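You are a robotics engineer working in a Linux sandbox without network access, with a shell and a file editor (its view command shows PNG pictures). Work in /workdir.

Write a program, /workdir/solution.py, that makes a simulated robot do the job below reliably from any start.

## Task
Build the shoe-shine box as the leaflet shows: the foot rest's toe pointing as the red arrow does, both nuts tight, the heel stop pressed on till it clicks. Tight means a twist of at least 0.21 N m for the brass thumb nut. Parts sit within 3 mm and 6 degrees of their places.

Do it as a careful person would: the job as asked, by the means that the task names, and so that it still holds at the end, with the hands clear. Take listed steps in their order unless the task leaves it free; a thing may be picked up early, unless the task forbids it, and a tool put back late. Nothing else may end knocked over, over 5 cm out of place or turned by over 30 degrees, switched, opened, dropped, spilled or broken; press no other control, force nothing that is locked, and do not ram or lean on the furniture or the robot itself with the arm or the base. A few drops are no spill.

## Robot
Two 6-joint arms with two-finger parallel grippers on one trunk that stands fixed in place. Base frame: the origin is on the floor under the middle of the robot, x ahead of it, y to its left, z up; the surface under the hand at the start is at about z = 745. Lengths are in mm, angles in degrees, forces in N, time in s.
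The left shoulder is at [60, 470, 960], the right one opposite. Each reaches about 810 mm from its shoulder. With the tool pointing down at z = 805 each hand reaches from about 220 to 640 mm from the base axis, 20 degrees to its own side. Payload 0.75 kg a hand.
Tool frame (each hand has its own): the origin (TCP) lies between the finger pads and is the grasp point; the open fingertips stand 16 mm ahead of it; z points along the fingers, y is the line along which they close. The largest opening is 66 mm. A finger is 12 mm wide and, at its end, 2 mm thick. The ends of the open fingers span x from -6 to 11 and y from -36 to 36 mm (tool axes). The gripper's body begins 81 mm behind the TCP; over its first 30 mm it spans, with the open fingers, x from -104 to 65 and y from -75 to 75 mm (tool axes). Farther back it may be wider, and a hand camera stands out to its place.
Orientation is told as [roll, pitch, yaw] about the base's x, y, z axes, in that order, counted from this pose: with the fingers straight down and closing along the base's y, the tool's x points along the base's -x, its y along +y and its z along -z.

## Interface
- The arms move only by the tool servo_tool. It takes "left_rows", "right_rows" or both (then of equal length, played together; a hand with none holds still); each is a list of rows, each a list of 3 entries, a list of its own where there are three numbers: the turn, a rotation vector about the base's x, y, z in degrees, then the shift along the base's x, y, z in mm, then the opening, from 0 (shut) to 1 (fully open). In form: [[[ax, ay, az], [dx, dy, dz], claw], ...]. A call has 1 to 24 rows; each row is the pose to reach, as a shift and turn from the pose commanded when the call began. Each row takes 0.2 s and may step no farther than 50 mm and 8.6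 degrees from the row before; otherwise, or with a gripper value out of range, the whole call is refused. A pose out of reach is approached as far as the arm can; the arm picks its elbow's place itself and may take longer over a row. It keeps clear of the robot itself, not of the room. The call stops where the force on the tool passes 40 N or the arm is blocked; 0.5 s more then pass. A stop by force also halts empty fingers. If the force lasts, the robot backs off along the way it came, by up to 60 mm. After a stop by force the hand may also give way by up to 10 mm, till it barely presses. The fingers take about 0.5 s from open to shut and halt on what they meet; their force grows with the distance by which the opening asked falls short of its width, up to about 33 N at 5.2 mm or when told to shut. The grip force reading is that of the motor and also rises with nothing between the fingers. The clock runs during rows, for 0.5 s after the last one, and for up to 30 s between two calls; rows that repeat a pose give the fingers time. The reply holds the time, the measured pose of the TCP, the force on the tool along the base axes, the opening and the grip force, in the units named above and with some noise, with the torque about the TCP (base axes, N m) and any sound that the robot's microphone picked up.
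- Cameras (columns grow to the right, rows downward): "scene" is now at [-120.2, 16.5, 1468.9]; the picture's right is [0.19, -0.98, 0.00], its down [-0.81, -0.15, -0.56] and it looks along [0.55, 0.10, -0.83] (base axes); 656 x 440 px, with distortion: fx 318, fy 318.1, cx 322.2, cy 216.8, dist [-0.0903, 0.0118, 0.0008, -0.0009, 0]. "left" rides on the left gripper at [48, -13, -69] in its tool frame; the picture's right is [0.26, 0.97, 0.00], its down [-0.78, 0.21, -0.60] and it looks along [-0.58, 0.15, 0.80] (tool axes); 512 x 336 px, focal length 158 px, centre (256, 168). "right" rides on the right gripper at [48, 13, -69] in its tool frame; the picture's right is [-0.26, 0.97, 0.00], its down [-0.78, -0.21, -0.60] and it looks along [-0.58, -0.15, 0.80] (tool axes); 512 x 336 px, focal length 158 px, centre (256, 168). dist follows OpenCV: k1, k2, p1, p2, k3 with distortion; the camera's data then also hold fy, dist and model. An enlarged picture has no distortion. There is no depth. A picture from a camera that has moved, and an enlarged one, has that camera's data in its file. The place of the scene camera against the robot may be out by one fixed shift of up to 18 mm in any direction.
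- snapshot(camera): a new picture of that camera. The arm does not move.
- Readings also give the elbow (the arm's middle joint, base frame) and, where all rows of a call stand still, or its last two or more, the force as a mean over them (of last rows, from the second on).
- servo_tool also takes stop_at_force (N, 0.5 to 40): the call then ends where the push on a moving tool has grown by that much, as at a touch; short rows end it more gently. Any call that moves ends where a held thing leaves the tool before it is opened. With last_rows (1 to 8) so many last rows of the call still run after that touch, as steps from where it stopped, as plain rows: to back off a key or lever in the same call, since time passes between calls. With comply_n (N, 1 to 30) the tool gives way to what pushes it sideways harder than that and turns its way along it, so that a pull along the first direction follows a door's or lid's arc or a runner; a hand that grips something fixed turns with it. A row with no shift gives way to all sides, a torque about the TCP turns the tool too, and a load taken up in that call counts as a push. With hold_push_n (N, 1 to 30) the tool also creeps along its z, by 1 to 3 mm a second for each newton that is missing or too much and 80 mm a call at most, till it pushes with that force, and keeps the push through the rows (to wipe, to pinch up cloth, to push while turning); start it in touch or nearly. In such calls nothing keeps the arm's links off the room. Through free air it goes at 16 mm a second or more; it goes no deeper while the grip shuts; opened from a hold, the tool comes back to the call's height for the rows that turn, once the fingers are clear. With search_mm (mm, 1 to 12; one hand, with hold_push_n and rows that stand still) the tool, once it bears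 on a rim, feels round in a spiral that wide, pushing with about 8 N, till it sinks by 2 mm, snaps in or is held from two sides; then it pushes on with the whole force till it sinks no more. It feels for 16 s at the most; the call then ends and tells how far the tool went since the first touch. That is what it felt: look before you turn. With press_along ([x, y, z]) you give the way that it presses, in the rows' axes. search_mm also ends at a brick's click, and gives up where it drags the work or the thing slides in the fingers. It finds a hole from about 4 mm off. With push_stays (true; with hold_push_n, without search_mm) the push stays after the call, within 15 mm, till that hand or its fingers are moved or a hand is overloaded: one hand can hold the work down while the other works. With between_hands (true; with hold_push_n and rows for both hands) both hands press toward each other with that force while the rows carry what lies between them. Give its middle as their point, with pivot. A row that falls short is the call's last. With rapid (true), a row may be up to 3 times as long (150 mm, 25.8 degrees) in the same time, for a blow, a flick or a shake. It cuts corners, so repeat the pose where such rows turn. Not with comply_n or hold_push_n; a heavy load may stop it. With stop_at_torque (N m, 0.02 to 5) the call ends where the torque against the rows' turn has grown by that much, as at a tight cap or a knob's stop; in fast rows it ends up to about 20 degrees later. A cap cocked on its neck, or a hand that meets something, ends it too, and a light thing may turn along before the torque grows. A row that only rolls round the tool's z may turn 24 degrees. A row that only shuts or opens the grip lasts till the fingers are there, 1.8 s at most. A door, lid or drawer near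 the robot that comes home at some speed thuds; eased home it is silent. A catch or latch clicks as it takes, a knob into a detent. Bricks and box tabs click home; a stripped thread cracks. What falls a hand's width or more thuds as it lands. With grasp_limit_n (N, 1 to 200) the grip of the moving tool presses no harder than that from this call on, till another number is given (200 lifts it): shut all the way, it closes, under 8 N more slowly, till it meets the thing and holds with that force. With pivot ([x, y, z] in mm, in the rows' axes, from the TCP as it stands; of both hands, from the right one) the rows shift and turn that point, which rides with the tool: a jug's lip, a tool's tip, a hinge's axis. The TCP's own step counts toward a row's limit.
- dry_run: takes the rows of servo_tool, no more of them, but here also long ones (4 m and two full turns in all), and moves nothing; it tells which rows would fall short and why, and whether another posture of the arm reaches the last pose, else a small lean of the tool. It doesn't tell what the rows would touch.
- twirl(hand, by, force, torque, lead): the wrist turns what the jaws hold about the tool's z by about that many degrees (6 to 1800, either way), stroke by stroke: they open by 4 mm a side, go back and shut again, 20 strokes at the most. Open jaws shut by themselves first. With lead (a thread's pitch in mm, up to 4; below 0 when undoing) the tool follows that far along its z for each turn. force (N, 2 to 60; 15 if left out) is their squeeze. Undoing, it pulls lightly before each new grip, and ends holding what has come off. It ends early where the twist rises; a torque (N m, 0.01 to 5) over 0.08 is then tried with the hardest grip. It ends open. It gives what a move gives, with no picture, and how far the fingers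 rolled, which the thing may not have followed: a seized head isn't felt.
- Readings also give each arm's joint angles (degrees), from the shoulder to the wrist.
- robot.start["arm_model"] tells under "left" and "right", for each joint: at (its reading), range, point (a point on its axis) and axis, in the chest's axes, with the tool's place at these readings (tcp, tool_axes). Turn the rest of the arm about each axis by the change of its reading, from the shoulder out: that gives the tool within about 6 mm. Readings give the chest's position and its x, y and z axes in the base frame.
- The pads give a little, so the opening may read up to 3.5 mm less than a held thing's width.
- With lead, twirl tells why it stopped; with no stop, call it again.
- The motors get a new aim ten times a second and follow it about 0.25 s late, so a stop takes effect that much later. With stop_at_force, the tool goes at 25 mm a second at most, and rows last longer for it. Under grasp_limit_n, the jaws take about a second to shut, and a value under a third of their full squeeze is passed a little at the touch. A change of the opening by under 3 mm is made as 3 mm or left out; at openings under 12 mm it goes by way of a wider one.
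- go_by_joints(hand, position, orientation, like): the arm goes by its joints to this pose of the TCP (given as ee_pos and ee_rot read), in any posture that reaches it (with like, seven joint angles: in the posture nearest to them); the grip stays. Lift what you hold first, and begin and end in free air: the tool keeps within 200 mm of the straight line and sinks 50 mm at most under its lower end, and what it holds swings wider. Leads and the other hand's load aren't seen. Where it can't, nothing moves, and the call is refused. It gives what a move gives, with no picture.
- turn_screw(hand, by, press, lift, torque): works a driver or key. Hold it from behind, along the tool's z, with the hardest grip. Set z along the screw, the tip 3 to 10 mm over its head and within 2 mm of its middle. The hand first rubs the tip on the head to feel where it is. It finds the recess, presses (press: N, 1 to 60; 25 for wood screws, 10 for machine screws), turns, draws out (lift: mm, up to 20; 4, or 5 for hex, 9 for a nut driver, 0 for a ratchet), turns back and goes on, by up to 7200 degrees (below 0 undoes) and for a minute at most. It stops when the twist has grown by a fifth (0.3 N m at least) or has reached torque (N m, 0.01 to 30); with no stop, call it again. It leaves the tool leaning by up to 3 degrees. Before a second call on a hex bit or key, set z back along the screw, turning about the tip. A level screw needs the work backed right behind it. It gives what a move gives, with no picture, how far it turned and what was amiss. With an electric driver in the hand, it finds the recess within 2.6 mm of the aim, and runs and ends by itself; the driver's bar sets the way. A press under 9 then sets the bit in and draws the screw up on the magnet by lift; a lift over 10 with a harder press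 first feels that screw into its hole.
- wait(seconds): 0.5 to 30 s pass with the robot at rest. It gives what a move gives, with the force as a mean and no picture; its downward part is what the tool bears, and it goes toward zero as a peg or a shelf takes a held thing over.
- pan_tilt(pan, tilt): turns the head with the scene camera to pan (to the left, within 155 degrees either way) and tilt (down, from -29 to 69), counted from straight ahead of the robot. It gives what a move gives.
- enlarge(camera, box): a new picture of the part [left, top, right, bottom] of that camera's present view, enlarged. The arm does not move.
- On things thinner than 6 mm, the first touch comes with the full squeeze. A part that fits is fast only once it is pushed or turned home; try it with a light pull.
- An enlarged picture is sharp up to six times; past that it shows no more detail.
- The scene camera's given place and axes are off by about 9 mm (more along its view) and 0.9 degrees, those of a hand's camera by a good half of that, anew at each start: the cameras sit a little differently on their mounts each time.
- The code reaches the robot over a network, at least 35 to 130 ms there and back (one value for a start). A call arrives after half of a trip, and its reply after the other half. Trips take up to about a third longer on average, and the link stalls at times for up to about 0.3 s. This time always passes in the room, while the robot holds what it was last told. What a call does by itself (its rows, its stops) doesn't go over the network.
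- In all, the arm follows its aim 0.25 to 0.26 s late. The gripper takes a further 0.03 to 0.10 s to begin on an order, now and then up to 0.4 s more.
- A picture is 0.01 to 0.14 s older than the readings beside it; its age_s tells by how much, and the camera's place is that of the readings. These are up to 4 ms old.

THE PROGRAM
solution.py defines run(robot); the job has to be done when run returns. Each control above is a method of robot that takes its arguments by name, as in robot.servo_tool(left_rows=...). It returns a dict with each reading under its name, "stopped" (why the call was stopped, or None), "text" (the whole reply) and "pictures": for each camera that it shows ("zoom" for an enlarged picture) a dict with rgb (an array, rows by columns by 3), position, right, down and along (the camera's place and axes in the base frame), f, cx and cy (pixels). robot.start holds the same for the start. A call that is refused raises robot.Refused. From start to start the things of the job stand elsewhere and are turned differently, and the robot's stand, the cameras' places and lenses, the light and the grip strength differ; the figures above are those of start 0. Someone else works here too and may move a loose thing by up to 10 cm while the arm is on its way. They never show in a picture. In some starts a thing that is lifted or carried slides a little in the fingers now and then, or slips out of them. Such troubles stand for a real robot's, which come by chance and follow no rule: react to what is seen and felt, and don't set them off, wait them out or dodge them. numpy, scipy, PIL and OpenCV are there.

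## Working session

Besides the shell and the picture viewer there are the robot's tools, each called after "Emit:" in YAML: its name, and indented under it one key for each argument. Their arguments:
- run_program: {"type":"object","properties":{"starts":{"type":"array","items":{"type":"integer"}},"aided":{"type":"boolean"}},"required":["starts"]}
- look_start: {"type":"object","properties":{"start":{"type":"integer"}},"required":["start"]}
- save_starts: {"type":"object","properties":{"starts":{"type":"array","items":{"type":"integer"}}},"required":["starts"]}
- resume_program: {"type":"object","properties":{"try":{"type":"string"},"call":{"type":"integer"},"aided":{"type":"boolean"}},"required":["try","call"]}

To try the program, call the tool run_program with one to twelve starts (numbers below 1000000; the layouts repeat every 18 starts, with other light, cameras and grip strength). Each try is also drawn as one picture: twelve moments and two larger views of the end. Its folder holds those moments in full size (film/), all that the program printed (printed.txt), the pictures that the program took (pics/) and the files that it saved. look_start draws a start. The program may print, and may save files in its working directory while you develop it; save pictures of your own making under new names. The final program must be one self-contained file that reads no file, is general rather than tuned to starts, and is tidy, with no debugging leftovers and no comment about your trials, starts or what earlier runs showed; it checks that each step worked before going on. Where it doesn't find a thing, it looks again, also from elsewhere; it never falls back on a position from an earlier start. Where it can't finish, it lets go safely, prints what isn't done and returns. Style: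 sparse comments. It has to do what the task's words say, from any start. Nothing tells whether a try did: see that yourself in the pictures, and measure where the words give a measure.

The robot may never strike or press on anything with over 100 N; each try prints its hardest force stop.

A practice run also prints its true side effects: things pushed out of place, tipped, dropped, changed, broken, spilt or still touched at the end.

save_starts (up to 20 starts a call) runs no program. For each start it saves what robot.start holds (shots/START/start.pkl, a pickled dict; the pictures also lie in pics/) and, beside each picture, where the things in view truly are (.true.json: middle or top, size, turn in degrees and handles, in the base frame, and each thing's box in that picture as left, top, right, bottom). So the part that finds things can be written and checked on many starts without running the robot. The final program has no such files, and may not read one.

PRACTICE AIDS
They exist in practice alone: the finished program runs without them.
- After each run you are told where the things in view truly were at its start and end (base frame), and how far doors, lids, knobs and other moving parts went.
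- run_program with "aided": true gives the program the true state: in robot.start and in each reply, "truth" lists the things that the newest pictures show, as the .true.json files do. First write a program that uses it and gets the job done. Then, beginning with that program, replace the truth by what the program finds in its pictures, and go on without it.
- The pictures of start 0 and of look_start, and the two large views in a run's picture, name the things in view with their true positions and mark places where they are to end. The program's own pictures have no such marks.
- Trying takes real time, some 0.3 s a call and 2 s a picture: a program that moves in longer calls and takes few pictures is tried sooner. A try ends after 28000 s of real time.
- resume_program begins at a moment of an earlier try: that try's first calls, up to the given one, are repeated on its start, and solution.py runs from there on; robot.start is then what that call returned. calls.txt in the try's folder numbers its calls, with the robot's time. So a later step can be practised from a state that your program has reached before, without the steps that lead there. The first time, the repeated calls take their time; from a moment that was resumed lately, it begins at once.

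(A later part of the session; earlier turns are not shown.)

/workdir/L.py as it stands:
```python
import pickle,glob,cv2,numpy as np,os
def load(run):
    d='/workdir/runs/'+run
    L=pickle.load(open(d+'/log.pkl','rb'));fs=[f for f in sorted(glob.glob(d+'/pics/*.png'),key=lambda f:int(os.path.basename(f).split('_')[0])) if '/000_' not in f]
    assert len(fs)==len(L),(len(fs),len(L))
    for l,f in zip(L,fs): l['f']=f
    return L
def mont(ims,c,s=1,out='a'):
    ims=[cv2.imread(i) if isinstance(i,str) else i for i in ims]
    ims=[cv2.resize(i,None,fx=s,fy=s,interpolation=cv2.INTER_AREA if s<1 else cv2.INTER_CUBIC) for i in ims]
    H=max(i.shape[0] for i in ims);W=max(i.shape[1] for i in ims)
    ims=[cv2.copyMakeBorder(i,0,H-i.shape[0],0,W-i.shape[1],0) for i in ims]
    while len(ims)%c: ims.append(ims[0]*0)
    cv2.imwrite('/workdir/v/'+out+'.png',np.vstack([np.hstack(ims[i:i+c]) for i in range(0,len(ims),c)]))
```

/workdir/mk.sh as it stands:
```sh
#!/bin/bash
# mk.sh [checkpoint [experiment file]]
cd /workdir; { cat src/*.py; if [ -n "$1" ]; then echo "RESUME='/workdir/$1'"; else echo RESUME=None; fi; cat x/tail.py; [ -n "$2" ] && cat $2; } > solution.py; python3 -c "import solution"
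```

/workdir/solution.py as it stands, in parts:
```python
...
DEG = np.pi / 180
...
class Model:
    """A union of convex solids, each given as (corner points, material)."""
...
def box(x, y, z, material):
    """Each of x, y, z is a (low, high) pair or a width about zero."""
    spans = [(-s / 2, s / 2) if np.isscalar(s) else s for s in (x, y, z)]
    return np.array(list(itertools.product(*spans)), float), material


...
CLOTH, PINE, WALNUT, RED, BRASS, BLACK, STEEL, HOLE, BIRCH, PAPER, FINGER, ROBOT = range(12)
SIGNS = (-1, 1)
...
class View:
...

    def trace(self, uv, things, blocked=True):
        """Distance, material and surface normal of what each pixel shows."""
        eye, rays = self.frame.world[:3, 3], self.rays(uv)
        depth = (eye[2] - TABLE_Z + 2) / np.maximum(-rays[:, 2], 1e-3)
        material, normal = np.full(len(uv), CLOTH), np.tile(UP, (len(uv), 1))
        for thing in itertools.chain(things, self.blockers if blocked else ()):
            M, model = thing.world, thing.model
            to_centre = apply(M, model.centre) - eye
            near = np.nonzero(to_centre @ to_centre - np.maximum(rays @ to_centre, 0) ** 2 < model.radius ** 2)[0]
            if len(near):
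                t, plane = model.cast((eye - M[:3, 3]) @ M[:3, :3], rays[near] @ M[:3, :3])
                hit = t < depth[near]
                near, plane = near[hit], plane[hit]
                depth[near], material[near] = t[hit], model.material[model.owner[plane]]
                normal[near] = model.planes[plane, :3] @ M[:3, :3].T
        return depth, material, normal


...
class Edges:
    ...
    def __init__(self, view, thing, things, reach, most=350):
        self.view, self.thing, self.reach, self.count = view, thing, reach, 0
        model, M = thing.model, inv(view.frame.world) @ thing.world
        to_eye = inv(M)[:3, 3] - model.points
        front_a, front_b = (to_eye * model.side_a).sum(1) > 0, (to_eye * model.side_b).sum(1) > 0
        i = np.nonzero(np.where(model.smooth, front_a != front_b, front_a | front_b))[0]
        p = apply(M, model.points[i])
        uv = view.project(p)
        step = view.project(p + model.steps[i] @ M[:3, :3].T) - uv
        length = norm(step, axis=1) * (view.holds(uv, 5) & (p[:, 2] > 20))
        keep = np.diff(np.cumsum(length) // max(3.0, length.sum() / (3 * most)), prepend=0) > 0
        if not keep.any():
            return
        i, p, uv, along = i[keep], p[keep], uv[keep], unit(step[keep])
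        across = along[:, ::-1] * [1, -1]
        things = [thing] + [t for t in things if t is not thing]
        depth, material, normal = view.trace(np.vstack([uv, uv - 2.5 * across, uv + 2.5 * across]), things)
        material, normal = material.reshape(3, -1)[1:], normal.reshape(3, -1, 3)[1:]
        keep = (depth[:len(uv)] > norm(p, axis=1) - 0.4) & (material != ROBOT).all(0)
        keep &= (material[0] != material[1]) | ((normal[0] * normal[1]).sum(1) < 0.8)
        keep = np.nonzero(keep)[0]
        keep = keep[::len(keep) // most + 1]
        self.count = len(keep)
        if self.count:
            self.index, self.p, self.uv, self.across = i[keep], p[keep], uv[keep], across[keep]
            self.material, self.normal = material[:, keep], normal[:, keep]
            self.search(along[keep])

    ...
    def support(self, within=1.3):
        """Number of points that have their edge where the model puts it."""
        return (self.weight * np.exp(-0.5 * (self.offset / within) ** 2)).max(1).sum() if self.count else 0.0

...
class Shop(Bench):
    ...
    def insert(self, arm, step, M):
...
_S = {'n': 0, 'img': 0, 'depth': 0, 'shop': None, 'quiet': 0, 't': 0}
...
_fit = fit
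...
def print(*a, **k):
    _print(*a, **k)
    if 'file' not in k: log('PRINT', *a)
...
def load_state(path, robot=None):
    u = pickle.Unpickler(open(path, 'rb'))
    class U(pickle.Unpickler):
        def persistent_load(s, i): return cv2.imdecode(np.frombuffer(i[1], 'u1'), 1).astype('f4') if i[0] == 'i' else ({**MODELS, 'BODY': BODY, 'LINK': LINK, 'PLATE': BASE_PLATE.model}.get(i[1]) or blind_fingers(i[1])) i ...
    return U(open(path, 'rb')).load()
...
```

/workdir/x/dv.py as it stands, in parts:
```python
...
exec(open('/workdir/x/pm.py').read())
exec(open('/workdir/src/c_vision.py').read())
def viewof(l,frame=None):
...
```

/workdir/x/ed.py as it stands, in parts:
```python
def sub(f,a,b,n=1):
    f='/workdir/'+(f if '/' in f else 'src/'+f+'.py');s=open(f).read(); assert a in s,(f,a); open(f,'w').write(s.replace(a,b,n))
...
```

View /workdir/v/a.png

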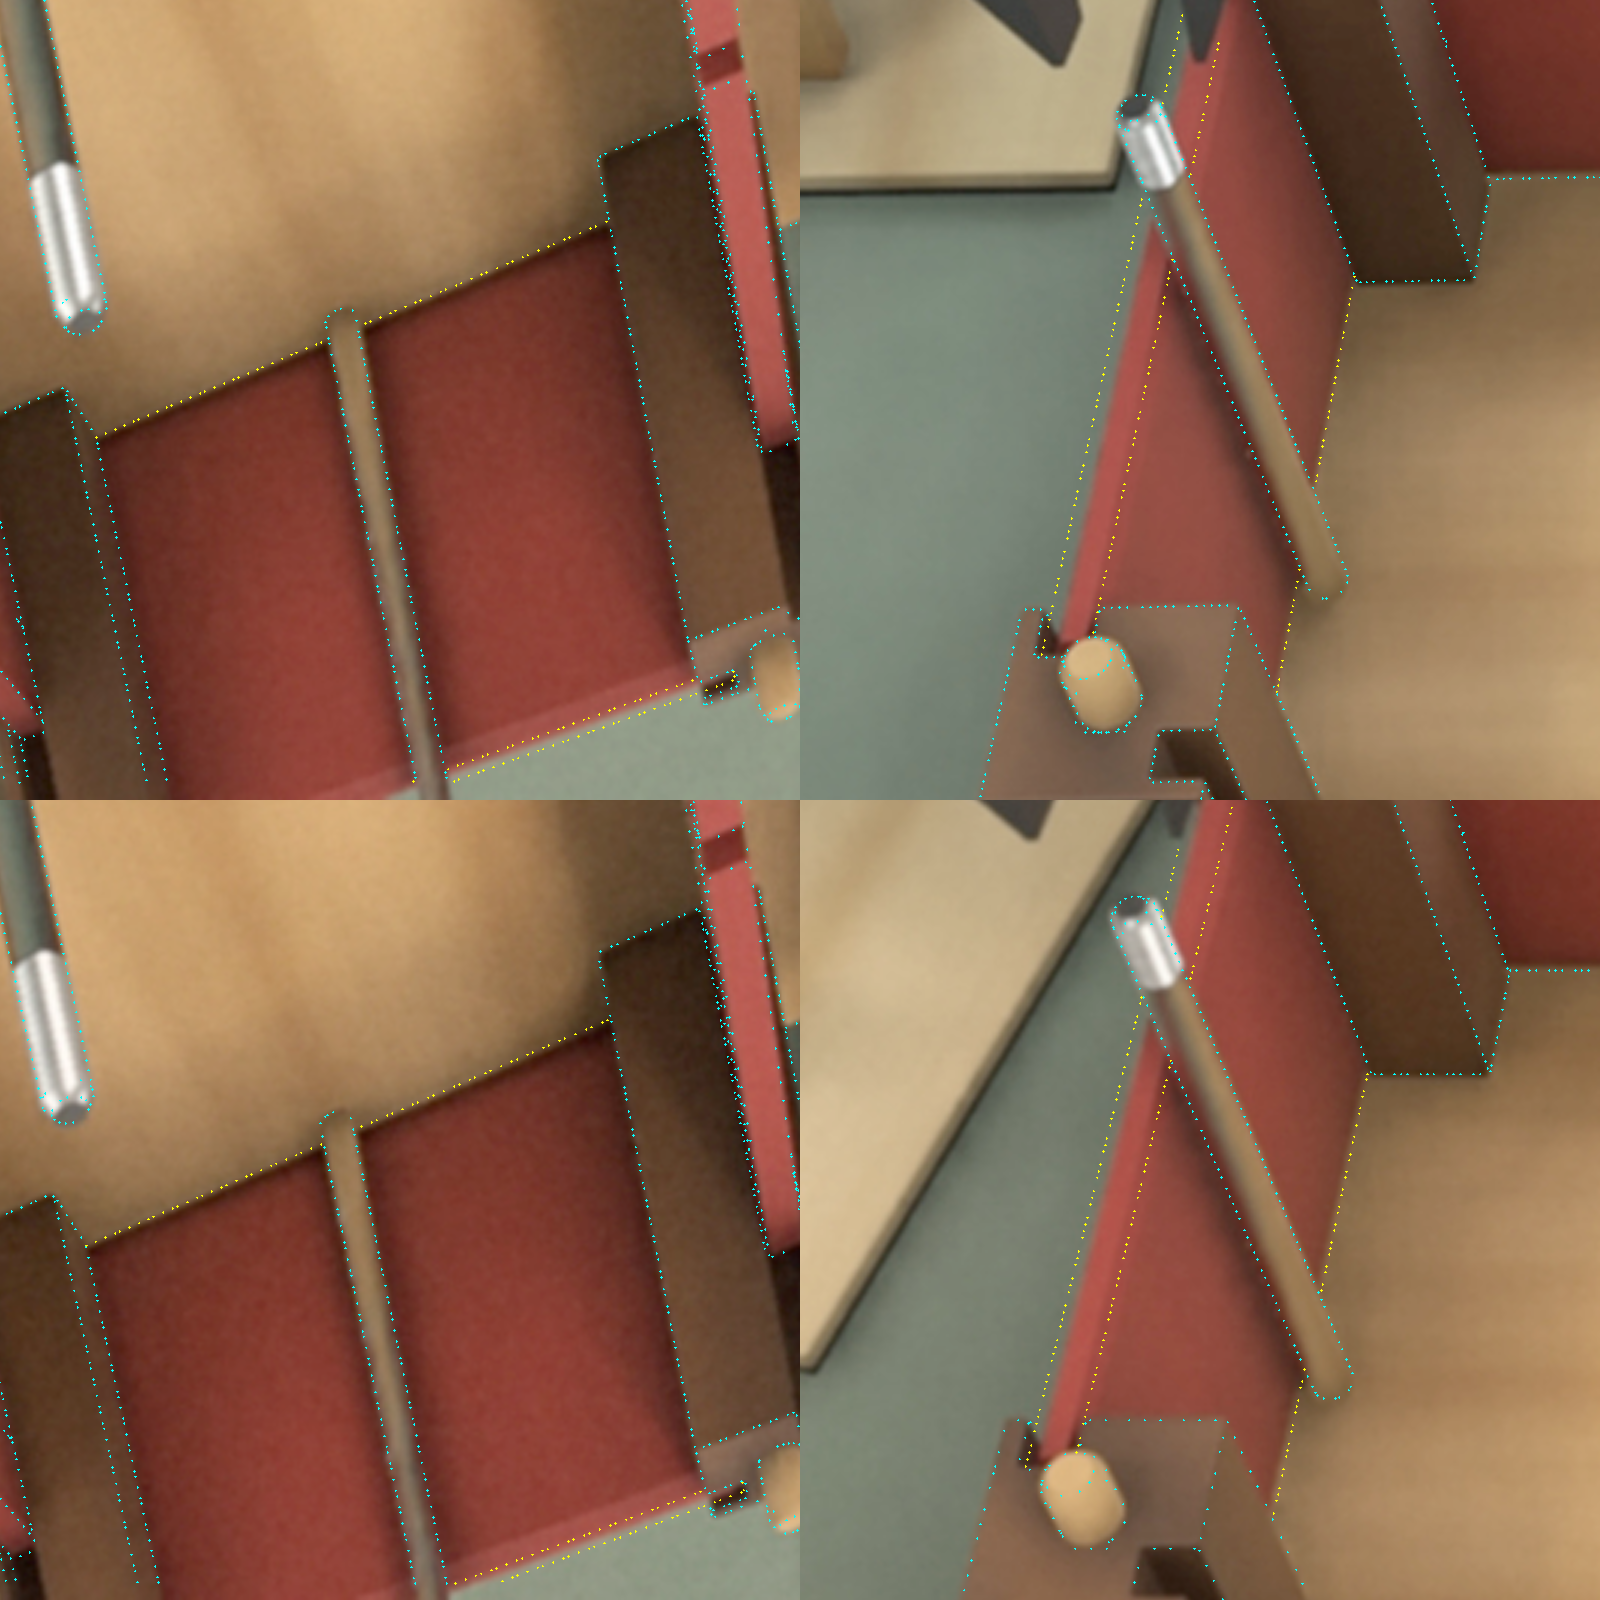

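```bash
cd /workdir && grep -n "end wall" runs/018_start0/log.txt | head -8; sed -n '/approach L end wall/,+14p' runs/018_start0/log.txt | head -30 | cut -c1-200; ls runs/018_start0/pics | sed -n '100,140p' | tr '\n' ' '
```

```text
325: 267  approach L end wall(547.7 390.3 748.9 y89.6 t0.2) g(-28.4 -0.0 79.9 y180.0 t12.0) t412 c89
326: 268   inspect L end wall(547.7 390.3 748.9 y89.6 t0.2) t418 c89
331: 269  pick L end wall(547.0 389.9 747.9 y89.8 t0.2) g(-28.4 -0.0 79.9 y180.0 t12.0) t418 c90
335: 276  insert L end wall (119.5 0.0 21.0 y90.0 t0.0) t426 c90
355: 294   verify L end wall(300.0 231.4 766.2 y-179.2 t0.6) end wall (119.5 0.0 21.0 y90.0 t0.0) t454 c95
359: 297      PLACED end wall [-0.4 -1.4 -2.4 -3.1 -0.7 0.2] 0.47
362: 297  approach L end wall(300.9 234.4 763.6 y-179.5 t3.2) g(-28.4 -0.0 79.9 y180.0 t12.0) t454 c97
363: 298   inspect L end wall(300.9 234.4 763.6 y-179.5 t3.2) t458 c97
 267  approach L end wall(547.7 390.3 748.9 y89.6 t0.2) g(-28.4 -0.0 79.9 y180.0 t12.0) t412 c89
 268   inspect L end wall(547.7 390.3 748.9 y89.6 t0.2) t418 c89
 269    fit#167 rack:0.39/181 end :0.35/201 end :0.85/237 | rack[-0.6 0.1 -0.9 -0.0 -0.0 0.1]
 269    fit#168 rack:0.43/179 end :0.36/201 end :0.83/238 | T[0.4 -0.1 -1.4 0.1 -0.2 0.0] rack[0.4 -0.5 -0.2 0.0 -0.0 0.2] end [-0.2 0.5 -0.0 0.0 -0.0 -0.1]
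 269    -> True
 269   -> True
 269  pick L end wall(547.0 389.9 747.9 y89.8 t0.2) g(-28.4 -0.0 79.9 y180.0 t12.0) t418 c90
 271     mv miss [1.39 0.62 0.29] [0.04 0.03 0.01] F [ 3.6 -1.4 -2.4] w 18.1
 272     mv miss [ 1.34  0.13 -0.87] [ 0.13 -0.11  0.03] F [ 1.  -0.3  1. ] w 18.1
 276   fit#169 end :0.52/178 | end [0.8 -0.1 0.5 0.1 -0.4 0.0]
 276  insert L end wall (119.5 0.0 21.0 y90.0 t0.0) t426 c90
 278   fit#170 end :0.50/177 | end [0.4 -0.4 -0.0 -0.2 -0.0 0.2]
 281   fit#171 floo:0.86/227 side:0.39/58 side:0.67/176 post:0.76/210 post:0.64/214 | T[1.2 -1.8 2.6 0.2 0.1 -0.2]
 281   fit#172 floo:0.74/186 side:0.67/95 side:0.54/237 post:0.75/236 post:0.60/204 | T[0.2 -1.6 2.4 -0.1 -0.1 -0.3]
 281   fit#173 floo:0.78/450 side:0.49/197 side:0.58/559 end :0.61/726 post:0.70/573 post:0.60/453 | T[-0.5 -0.1 1.3 -0.4 -0.2 -0.2] end [-1.3 -0.1 3.6 -0.6 1.1 -0.1] floo[0.3 0.1 -0.0 -0.0 0.0 0.0]
 297  approach L end wall(300.9 234.4 763.6 y-179.5 t3.2) g(-28.4 -0.0 79.9 y180.0 t12.0) t454 c97
 298   inspect L end wall(300.9 234.4 763.6 y-179.5 t3.2) t458 c97
 299    fit#183 floo:0.40/178 side:0.54/73 end :0.39/144 post:0.62/147 | floo[-0.2 0.9 0.3 -0.0 0.0 -0.3]
 299    fit#184 floo:0.40/176 side:0.53/73 end :0.38/139 post:0.62/148 | T[0.0 0.0 0.0 -0.0 -0.0 0.0] floo[-0.0 -0.1 0.0 0.0 0.0 0.0] end [-0.0 0.2 -0.3 0.2 -0.3 -0.1]
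 299    -> True
 299   -> True
 299  pick L end wall(300.7 234.0 763.6 y-179.9 t3.0) g(-28.4 -0.0 79.9 y180.0 t12.0) t458 c98
 301     mv miss [-0.72 -0.7  -0.03] [-0.14 -0.11  0.11] F [0.8 0.3 0.7] w 17.9
 305   fit#185 end :0.47/160 | end [-2.6 0.3 -0.6 0.4 1.8 0.2]
 305   fit#186 end :0.34/180 | end [-0.1 -0.3 -12.6 2.5 7.2 -1.0]
 305   fit#187 end :0.36/185 | end [-4.3 -0.2 -15.2 2.9 14.2 -2.7]
 305  insert L end wall (119.5 0.0 21.0 y90.0 t0.0) t465 c98
 307   fit#188 end :0.49/171 | end [1.0 -0.2 -0.0 -0.1 -0.2 0.4]
 307   fit#189 end :0.38/186 | end [7.2 -0.6 -8.7 1.7 -0.4 -0.4]
 307   fit#190 end :0.39/192 | end [10.5 -0.9 -12.6 2.1 5.1 -1.1]
138_zoom.png 139_zoom.json 139_zoom.png 144_zoom.json 144_zoom.png 145_zoom.json 145_zoom.png 146_zoom.json 146_zoom.png 148_zoom.json 148_zoom.png 156_zoom.json 156_zoom.png 158_zoom.json 158_zoom.png 159_zoom.json 159_zoom.png 160_zoom.json 160_zoom.png 161_zoom.json 161_zoom.png 164_zoom.json 164_zoom.png 165_zoom.json 165_zoom.png 166_zoom.json 166_zoom.png 170_zoom.json 170_zoom.png 171_zoom.json 171_zoom.png 172_zoom.json 172_zoom.png 174_zoom.json 174_zoom.png 177_zoom.json 177_zoom.png 183_zoom.json 183_zoom.png 187_zoom.json 187_zoom.png 
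```

```bash
cd /workdir && python3 -c "
import L,cv2
d='runs/018_start0/'
ims=[d+'pics/269_zoom.png',d+'ov/168_0.jpg',d+'pics/276_zoom.png',d+'pics/280_zoom.png',d+'pics/281_zoom.png',d+'ov/173_2.jpg']
L.mont(ims,2,1.4)
"
```

```text
[ WARN:0@0.018] global loadsave.cpp:275 findDecoder imread_('runs/018_start0/pics/276_zoom.png'): can't open/read file: check file path/integrity
[ WARN:0@0.018] global loadsave.cpp:275 findDecoder imread_('runs/018_start0/pics/280_zoom.png'): can't open/read file: check file path/integrity
Traceback (most recent call last):
  File "<string>", line 5, in <module>
    L.mont(ims,2,1.4)
    ~~~~~~^^^^^^^^^^^
  File "/workdir/L.py", line 10, in mont
    ims=[cv2.resize(i,None,fx=s,fy=s,interpolation=cv2.INTER_AREA if s<1 else cv2.INTER_CUBIC) for i in ims]
         ~~~~~~~~~~^^^^^^^^^^^^^^^^^^^^^^^^^^^^^^^^^^^^^^^^^^^^^^^^^^^^^^^^^^^^^^^^^^^^^^^^^^^
cv2.error: OpenCV(4.12.0) /io/opencv/modules/imgproc/src/resize.cpp:4208: error: (-215:Assertion failed) !ssize.empty() in function 'resize'
```

View /workdir/v/a.png

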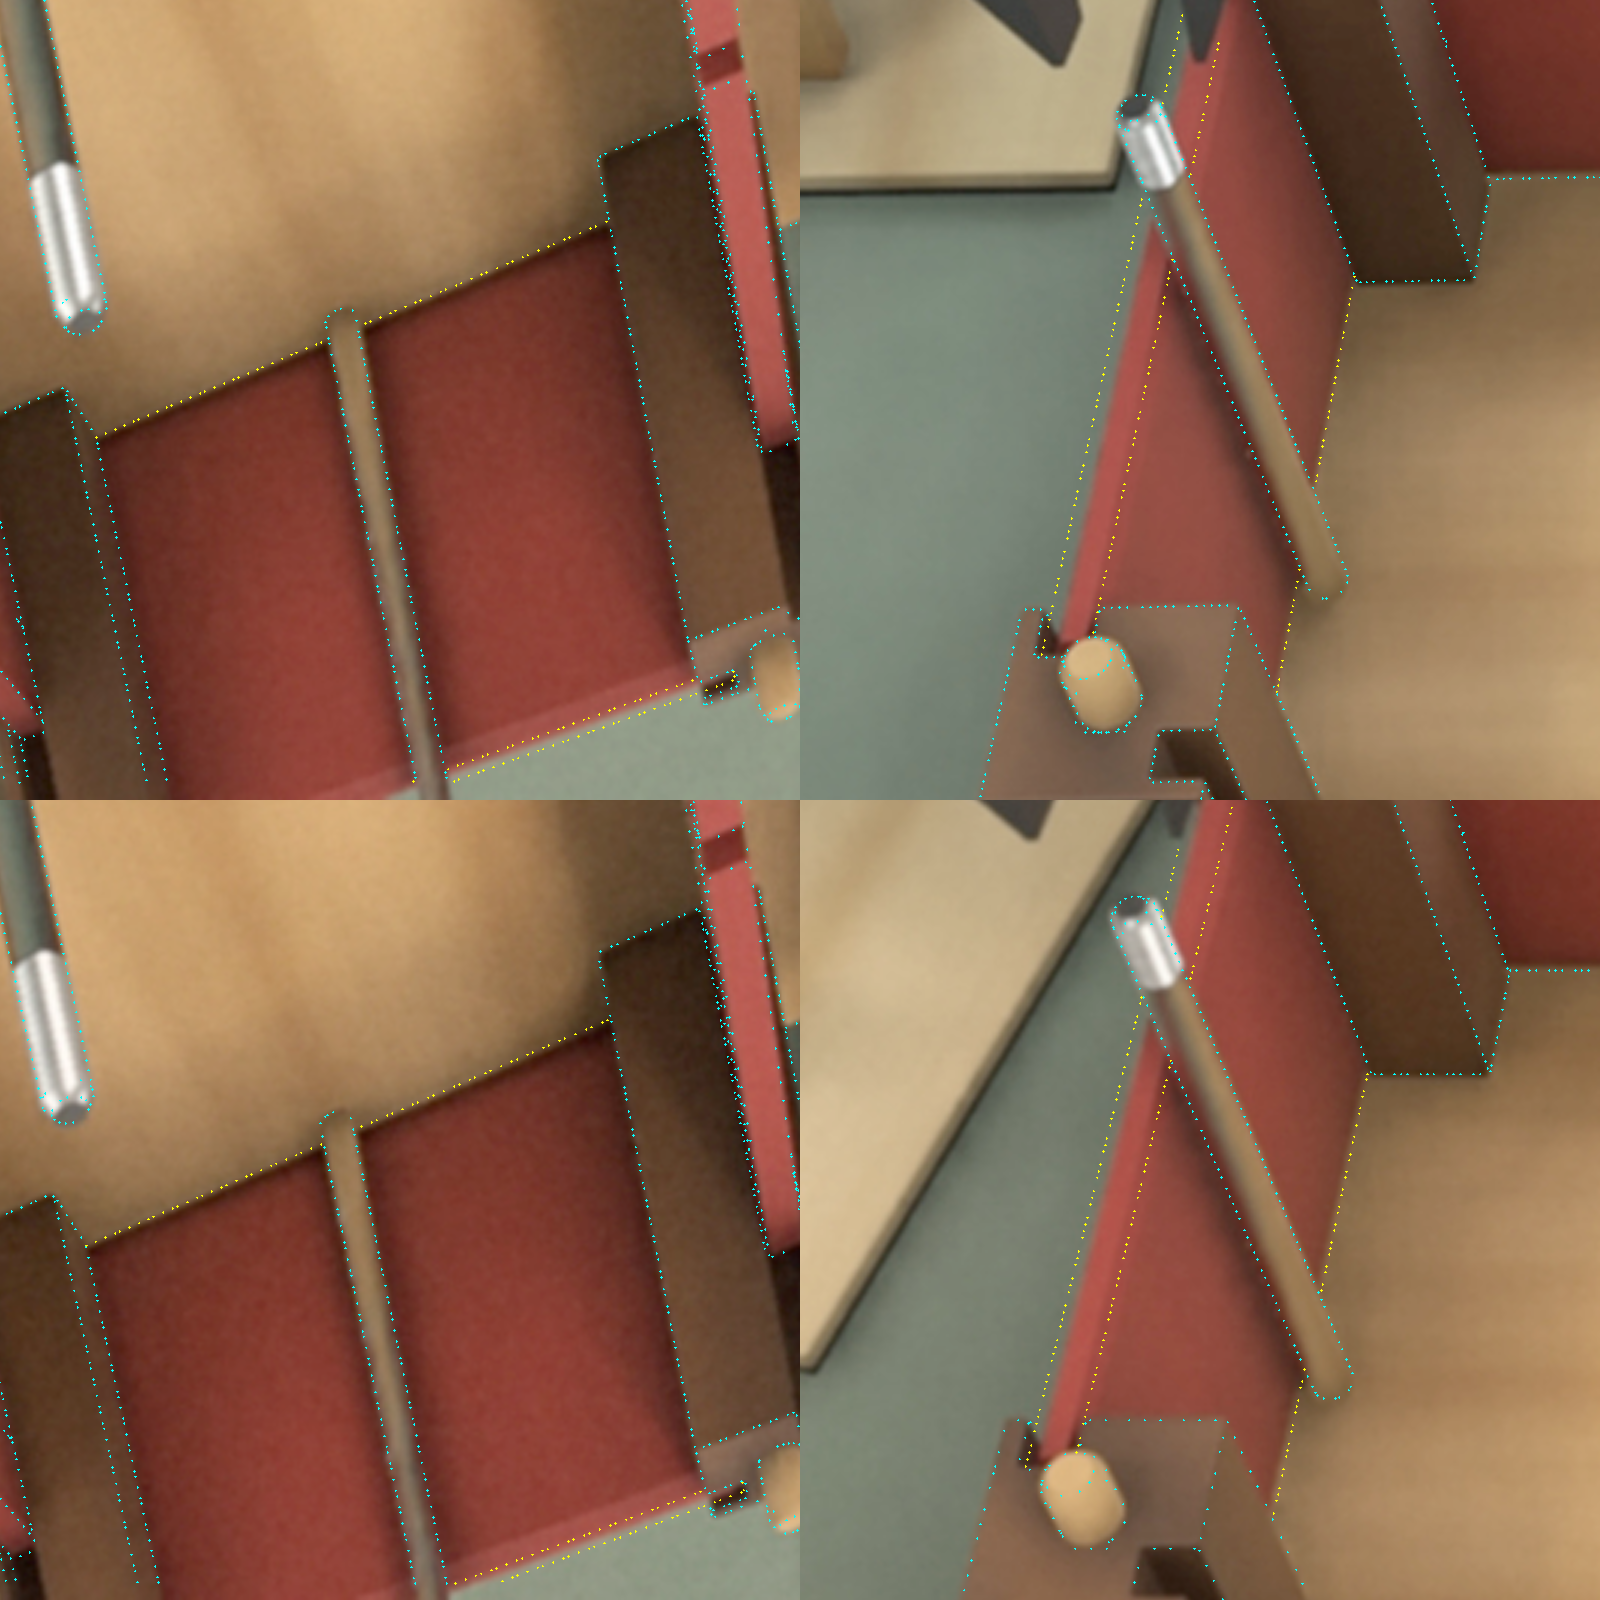

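```bash
cd /workdir && cat > t35.py <<'E'
from solution import *
import solution as S, L,sys
ims=[]
for f,k in (('runs/018_start0/dump/168.pkl',0),('runs/018_start0/dump/173.pkl',0),('runs/018_start0/dump/173.pkl',1),('runs/018_start0/dump/173.pkl',2)):
    pairs,free,things,reach=load_state(f)
    v=list(dict.fromkeys(v for v,_ in pairs))[k]
    ims.append((255 * (np.clip(v.rgb[:, :, ::-1], 0, 255) / 255) ** .7).astype('u1'))
L.mont(ims,2,1.4)
E
python3 t35.py
```

```text
(no output)
```

View /workdir/v/a.png

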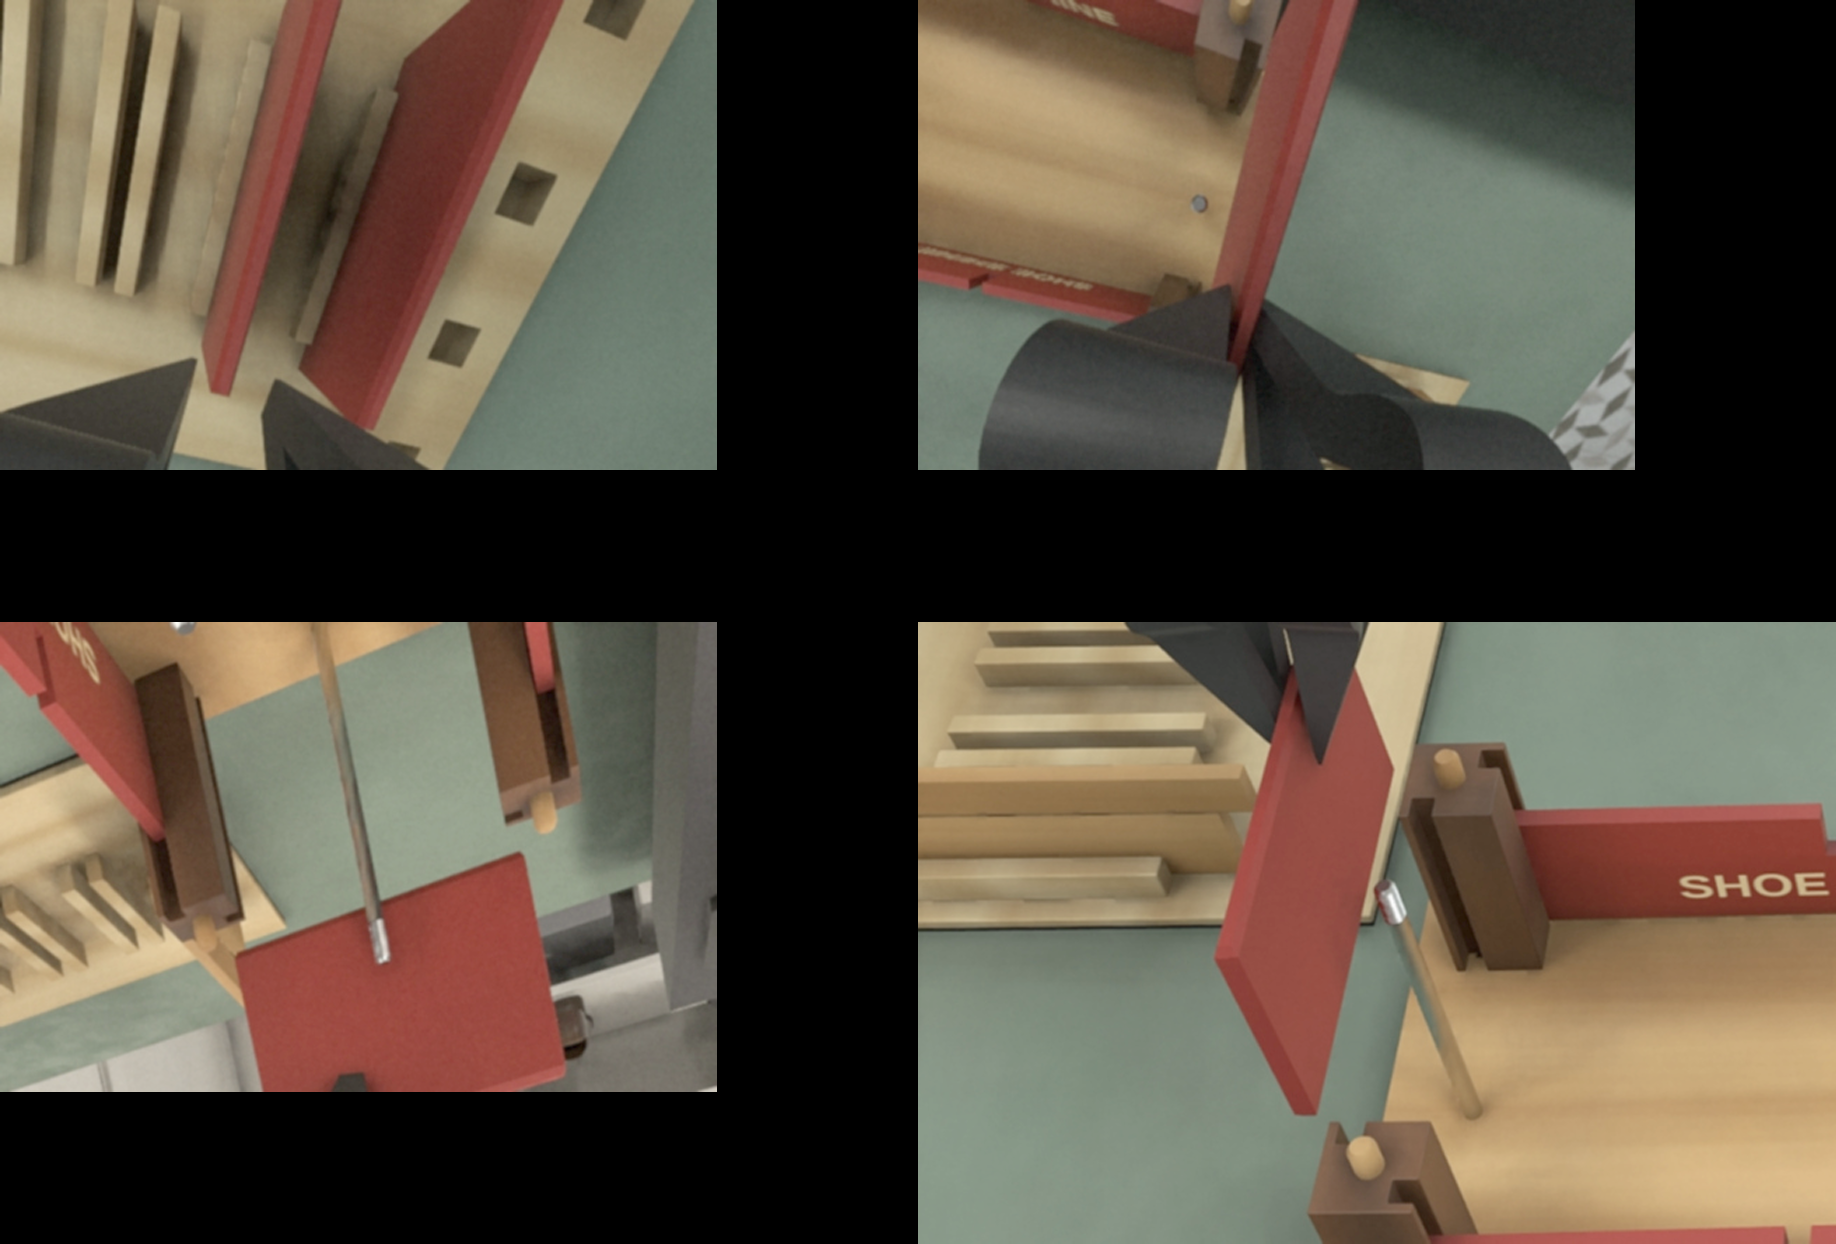

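```bash
cd /workdir && export OMP_NUM_THREADS=1 OPENBLAS_NUM_THREADS=1 && cat x/ed.py && python3 - <<'E'
import sys; sys.path.insert(0,'x')
from ed import *
sub('c_vision','''    def trace(self, uv, things, blocked=True):
        """Distance, material and surface normal of what each pixel shows."""''','''    def trace(self, uv, things, blocked=True, subject=None):
        """Distance, material and surface normal of what each pixel shows; the subject wins over what it touches."""''')
sub('c_vision','''                hit = t < depth[near]
''','''                t += 2.5 * (subject not in (None, thing) and thing.kind is not None)
                hit = t < depth[near]
''')
sub('c_vision','''uv + 2.5 * across]), things)''','''uv + 2.5 * across]), things, subject=thing)''')
E
./mk.sh && cat > t36.py <<'E'
from solution import *
import solution as S, L,sys,re
S._S['quiet']=1
def wall(a,b,H=83,a0=None,b0=None,Lx=117):
    a0=a if a0 is None else a0; b0=b if b0 is None else b0
    return Model((np.array([(x,s*y,z) for x in (-Lx/2,Lx/2) for s in SIGNS for y,z in ((3-a0,0),(3,b0),(3,H-b),(3-a,H))],float),RED))
fs=['018_start0/dump/202','018_start14/dump/275','018_start4/dump/210','018_start0/dump/173','018_start0/dump/182']
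for prm in [(0.01,0.01),(1,2),(1.5,3),(1.5,4),(2,3),(2,4),(1.5,3,82),(1.5,3,82.5),(1.2,2.5,82),(1,3,82)]:
    out=[]
    for f in fs:
        pairs,free,things,reach=load_state('runs/%s.pkl'%f)
        w=[t for t in free if t.kind=='end wall'][0]; w.model=wall(*prm)
        es,_=S._fit(pairs,free,things,reach)
        e=[x for x in es if x.thing is w]
        fl=[t for t in things if t.kind=='floor'][0]; W=inv(fl.world)@w.world
        out.append('%.2f/%d z%.1f x%.1f t%.1f'%(sum(x.support(1.0) for x in e)/sum(x.count for x in e),sum(x.support(1.0) for x in e),W[2,3]-21,abs(W[0,3])-119.5,W[0,2]/DEG))
    print(prm,' | '.join(out))
E
python3 t36.py
```

```text
def sub(f,a,b,n=1):
    f='/workdir/'+(f if '/' in f else 'src/'+f+'.py');s=open(f).read(); assert a in s,(f,a); open(f,'w').write(s.replace(a,b,n))
def cut(f,a,b,new):
    f='/workdir/'+(f if '/' in f else 'src/'+f+'.py');s=open(f).read();i=s.index(a);j=s.index(b,i+1) if b else len(s);open(f,'w').write(s[:i]+new+s[j:])
(0.01, 0.01) 0.46/299 z-1.5 x0.8 t-1.3 | 0.58/328 z-3.5 x0.3 t0.4 | 0.59/364 z-3.4 x0.8 t1.0 | 0.56/452 z94.7 x9.5 t-1.2 | 0.48/313 z-1.4 x0.8 t-1.3
(1, 2) 0.43/233 z-0.6 x-0.2 t-0.2 | 0.44/252 z-0.9 x0.1 t0.2 | 0.45/268 z-1.2 x0.0 t0.2 | 0.58/375 z94.5 x9.0 t-0.1 | 0.44/234 z-0.5 x-0.1 t-0.3
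(1.5, 3) 0.53/278 z-0.0 x-0.8 t0.1 | 0.54/303 z-0.1 x-0.4 t-0.1 | 0.53/317 z-0.1 x-0.7 t-0.1 | 0.60/387 z94.4 x8.8 t0.2 | 0.54/279 z0.1 x-0.7 t0.1
(1.5, 4) 0.49/341 z-0.0 x-0.9 t0.2 | 0.50/323 z-0.0 x-0.6 t-0.2 | 0.48/333 z-0.1 x-0.8 t-0.2 | 0.61/471 z94.4 x8.5 t0.4 | 0.49/335 z0.1 x-0.8 t0.2
(2, 3) 0.40/209 z-0.1 x-0.8 t0.1 | 0.35/258 z-0.0 x-0.4 t-0.0 | 0.39/231 z-0.1 x-0.7 t-0.1 | 0.52/343 z94.3 x8.9 t0.1 | 0.38/195 z-0.0 x-0.7 t0.1
(2, 4) 0.40/210 z-0.0 x-1.1 t0.4 | 0.38/212 z-0.0 x-0.7 t-0.3 | 0.41/241 z-0.1 x-0.9 t-0.4 | 0.49/320 z94.3 x8.6 t0.4 | 0.39/204 z0.0 x-0.9 t0.3
(1.5, 3, 82) 0.51/271 z0.5 x-1.1 t0.4 | 0.50/373 z0.5 x-0.7 t-0.3 | 0.51/305 z0.6 x-1.0 t-0.4 | 0.58/378 z94.5 x8.7 t0.5 | 0.49/258 z0.6 x-1.0 t0.4
(1.5, 3, 82.5) 0.53/277 z0.2 x-0.9 t0.2 | 0.51/377 z0.3 x-0.6 t-0.2 | 0.52/312 z0.3 x-0.9 t-0.3 | 0.60/384 z94.5 x8.8 t0.3 | 0.51/264 z0.4 x-0.8 t0.2
(1.2, 2.5, 82) 0.52/268 z0.1 x-0.7 t0.3 | 0.54/306 z0.1 x-0.4 t-0.2 | 0.45/274 z-2.7 x0.3 t-0.1 | 0.61/397 z94.6 x8.8 t0.3 | 0.51/263 z0.2 x-0.5 t0.2
(1, 3, 82) 0.46/285 z0.1 x-0.7 t0.3 | 0.46/302 z0.1 x-0.5 t-0.4 | 0.45/312 z-0.1 x-0.6 t-0.3 | 0.63/497 z94.6 x8.8 t0.4 | 0.46/286 z0.2 x-0.6 t0.2
```

```bash
cd /workdir && export OMP_NUM_THREADS=1 OPENBLAS_NUM_THREADS=1 && sed -n '/insert L side wall/,+12p' runs/018_start0/log.txt | cut -c1-150 | head -14; cat > t37.py <<'E'
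from solution import *
import solution as S, L,sys,re
S._S['quiet']=1
def wall(a,b):
    return Model((np.array([(x,s*y,z) for x in (-104.5,104.5) for s in SIGNS for y,z in ((3-a,0),(3,b),(3,37))],float),RED), box((-104.5, -3.6), 6, (37, 55), RED), box((3.6, 104.5), 6, (37, 55), RED))
fs=['018_start0/dump/146','018_start14/dump/189','018_start8/dump/142','018_start0/dump/166','018_start0/dump/131','018_start0/dump/134']
for prm in [(0.01,0.01),(1,2),(1.4,3.4)]:
    out=[]
    for f in fs:
        try: pairs,free,things,reach=load_state('runs/%s.pkl'%f)
        except: continue
        w=[t for t in free if t.kind=='side wall']
        if not w: continue
        w=w[0]; w.model=wall(*prm)
        es,_=S._fit(pairs,free,things,reach)
        e=[x for x in es if x.thing is w]
        fl=[t for t in things if t.kind=='floor'][0]; W=inv(fl.world)@w.world
        out.append('%.2f/%d z%.1f y%.1f t%.1f'%(sum(x.support(1.0) for x in e)/sum(x.count for x in e),sum(x.support(1.0) for x in e),W[2,3]-21,abs(W[1,3])-73.5,W[1,2]/DEG))
    print(prm,' | '.join(out))
E
python3 t37.py
```

```text
 219  insert L side wall (0.0 73.5 21.0 y0.0 t0.0) t346 c74
 221   fit#132 side:0.47/169 | side[0.5 -0.7 0.0 -0.8 -0.3 -0.3]
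 221   fit#133 side:0.48/171 | side[-0.1 -2.4 0.3 -2.6 0.3 -0.4]
 221   fit#134 side:0.49/173 | side[0.8 -2.7 0.0 -2.9 -0.7 -0.2]
 224   fit#135 floo:0.76/197 post:0.67/98 post:0.79/138 post:0.71/220 | T[1.9 -0.2 1.3 0.4 0.0 0.1]
 224   fit#136 floo:0.75/112 post:0.73/305 post:0.81/220 | T[0.1 1.5 1.4 0.1 -0.0 0.0]
 224   fit#137 floo:0.68/490 side:0.62/801 post:0.73/388 post:0.79/370 post:0.57/371 | T[0.1 0.4 1.8 -0.3 0.2 -0.1] side[0.3 -0.8 0.6 -1.0 -0.0 -0.3] 
 224     off [-0.1 -2.0 8.8 -1.3 -0.1 -0.2]
 224   CK
 224   thread_in L (0.0 73.5 21.0 y0.0 t0.0) . t351 c76
 229    fit#138 floo:0.74/198 post:0.69/82 post:0.70/136 post:0.64/224 | T[-0.0 0.3 1.7 0.4 0.2 0.1]
 229    fit#139 floo:0.62/114 post:0.70/312 post:0.56/194 post:0.43/38 | T[-2.7 2.0 3.9 0.1 0.1 0.0]
 229    fit#140 floo:0.63/497 side:0.68/822 post:0.69/377 post:0.62/326 post:0.52/349 | T[0.3 0.1 1.5 -0.4 0.0 -0.0] side[0.2 -0.1 -0.4 0.0 -0.1 0.1] 
 247  insert L side wall (0.0 -73.5 21.0 y0.0 t0.0) t387 c81
(0.01, 0.01) 0.47/270 z-0.6 y-0.9 t1.3 | 0.46/357 z-0.4 y-0.6 t-1.2 | 0.40/406 z-0.8 y-1.2 t1.7 | 0.54/357 z-0.1 y1.0 t1.6
(1, 2) 0.48/346 z-0.9 y-0.4 t0.7 | 0.47/357 z-1.0 y-0.2 t-0.5 | 0.43/368 z-0.7 y-0.2 t0.6 | 0.54/368 z-0.6 y0.3 t0.5
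(1.4, 3.4) 0.48/343 z-1.1 y-0.1 t0.3 | 0.46/353 z-1.2 y0.1 t-0.1 | 0.43/369 z-0.9 y0.2 t0.2 | 0.56/351 z-0.6 y0.0 t0.2
```

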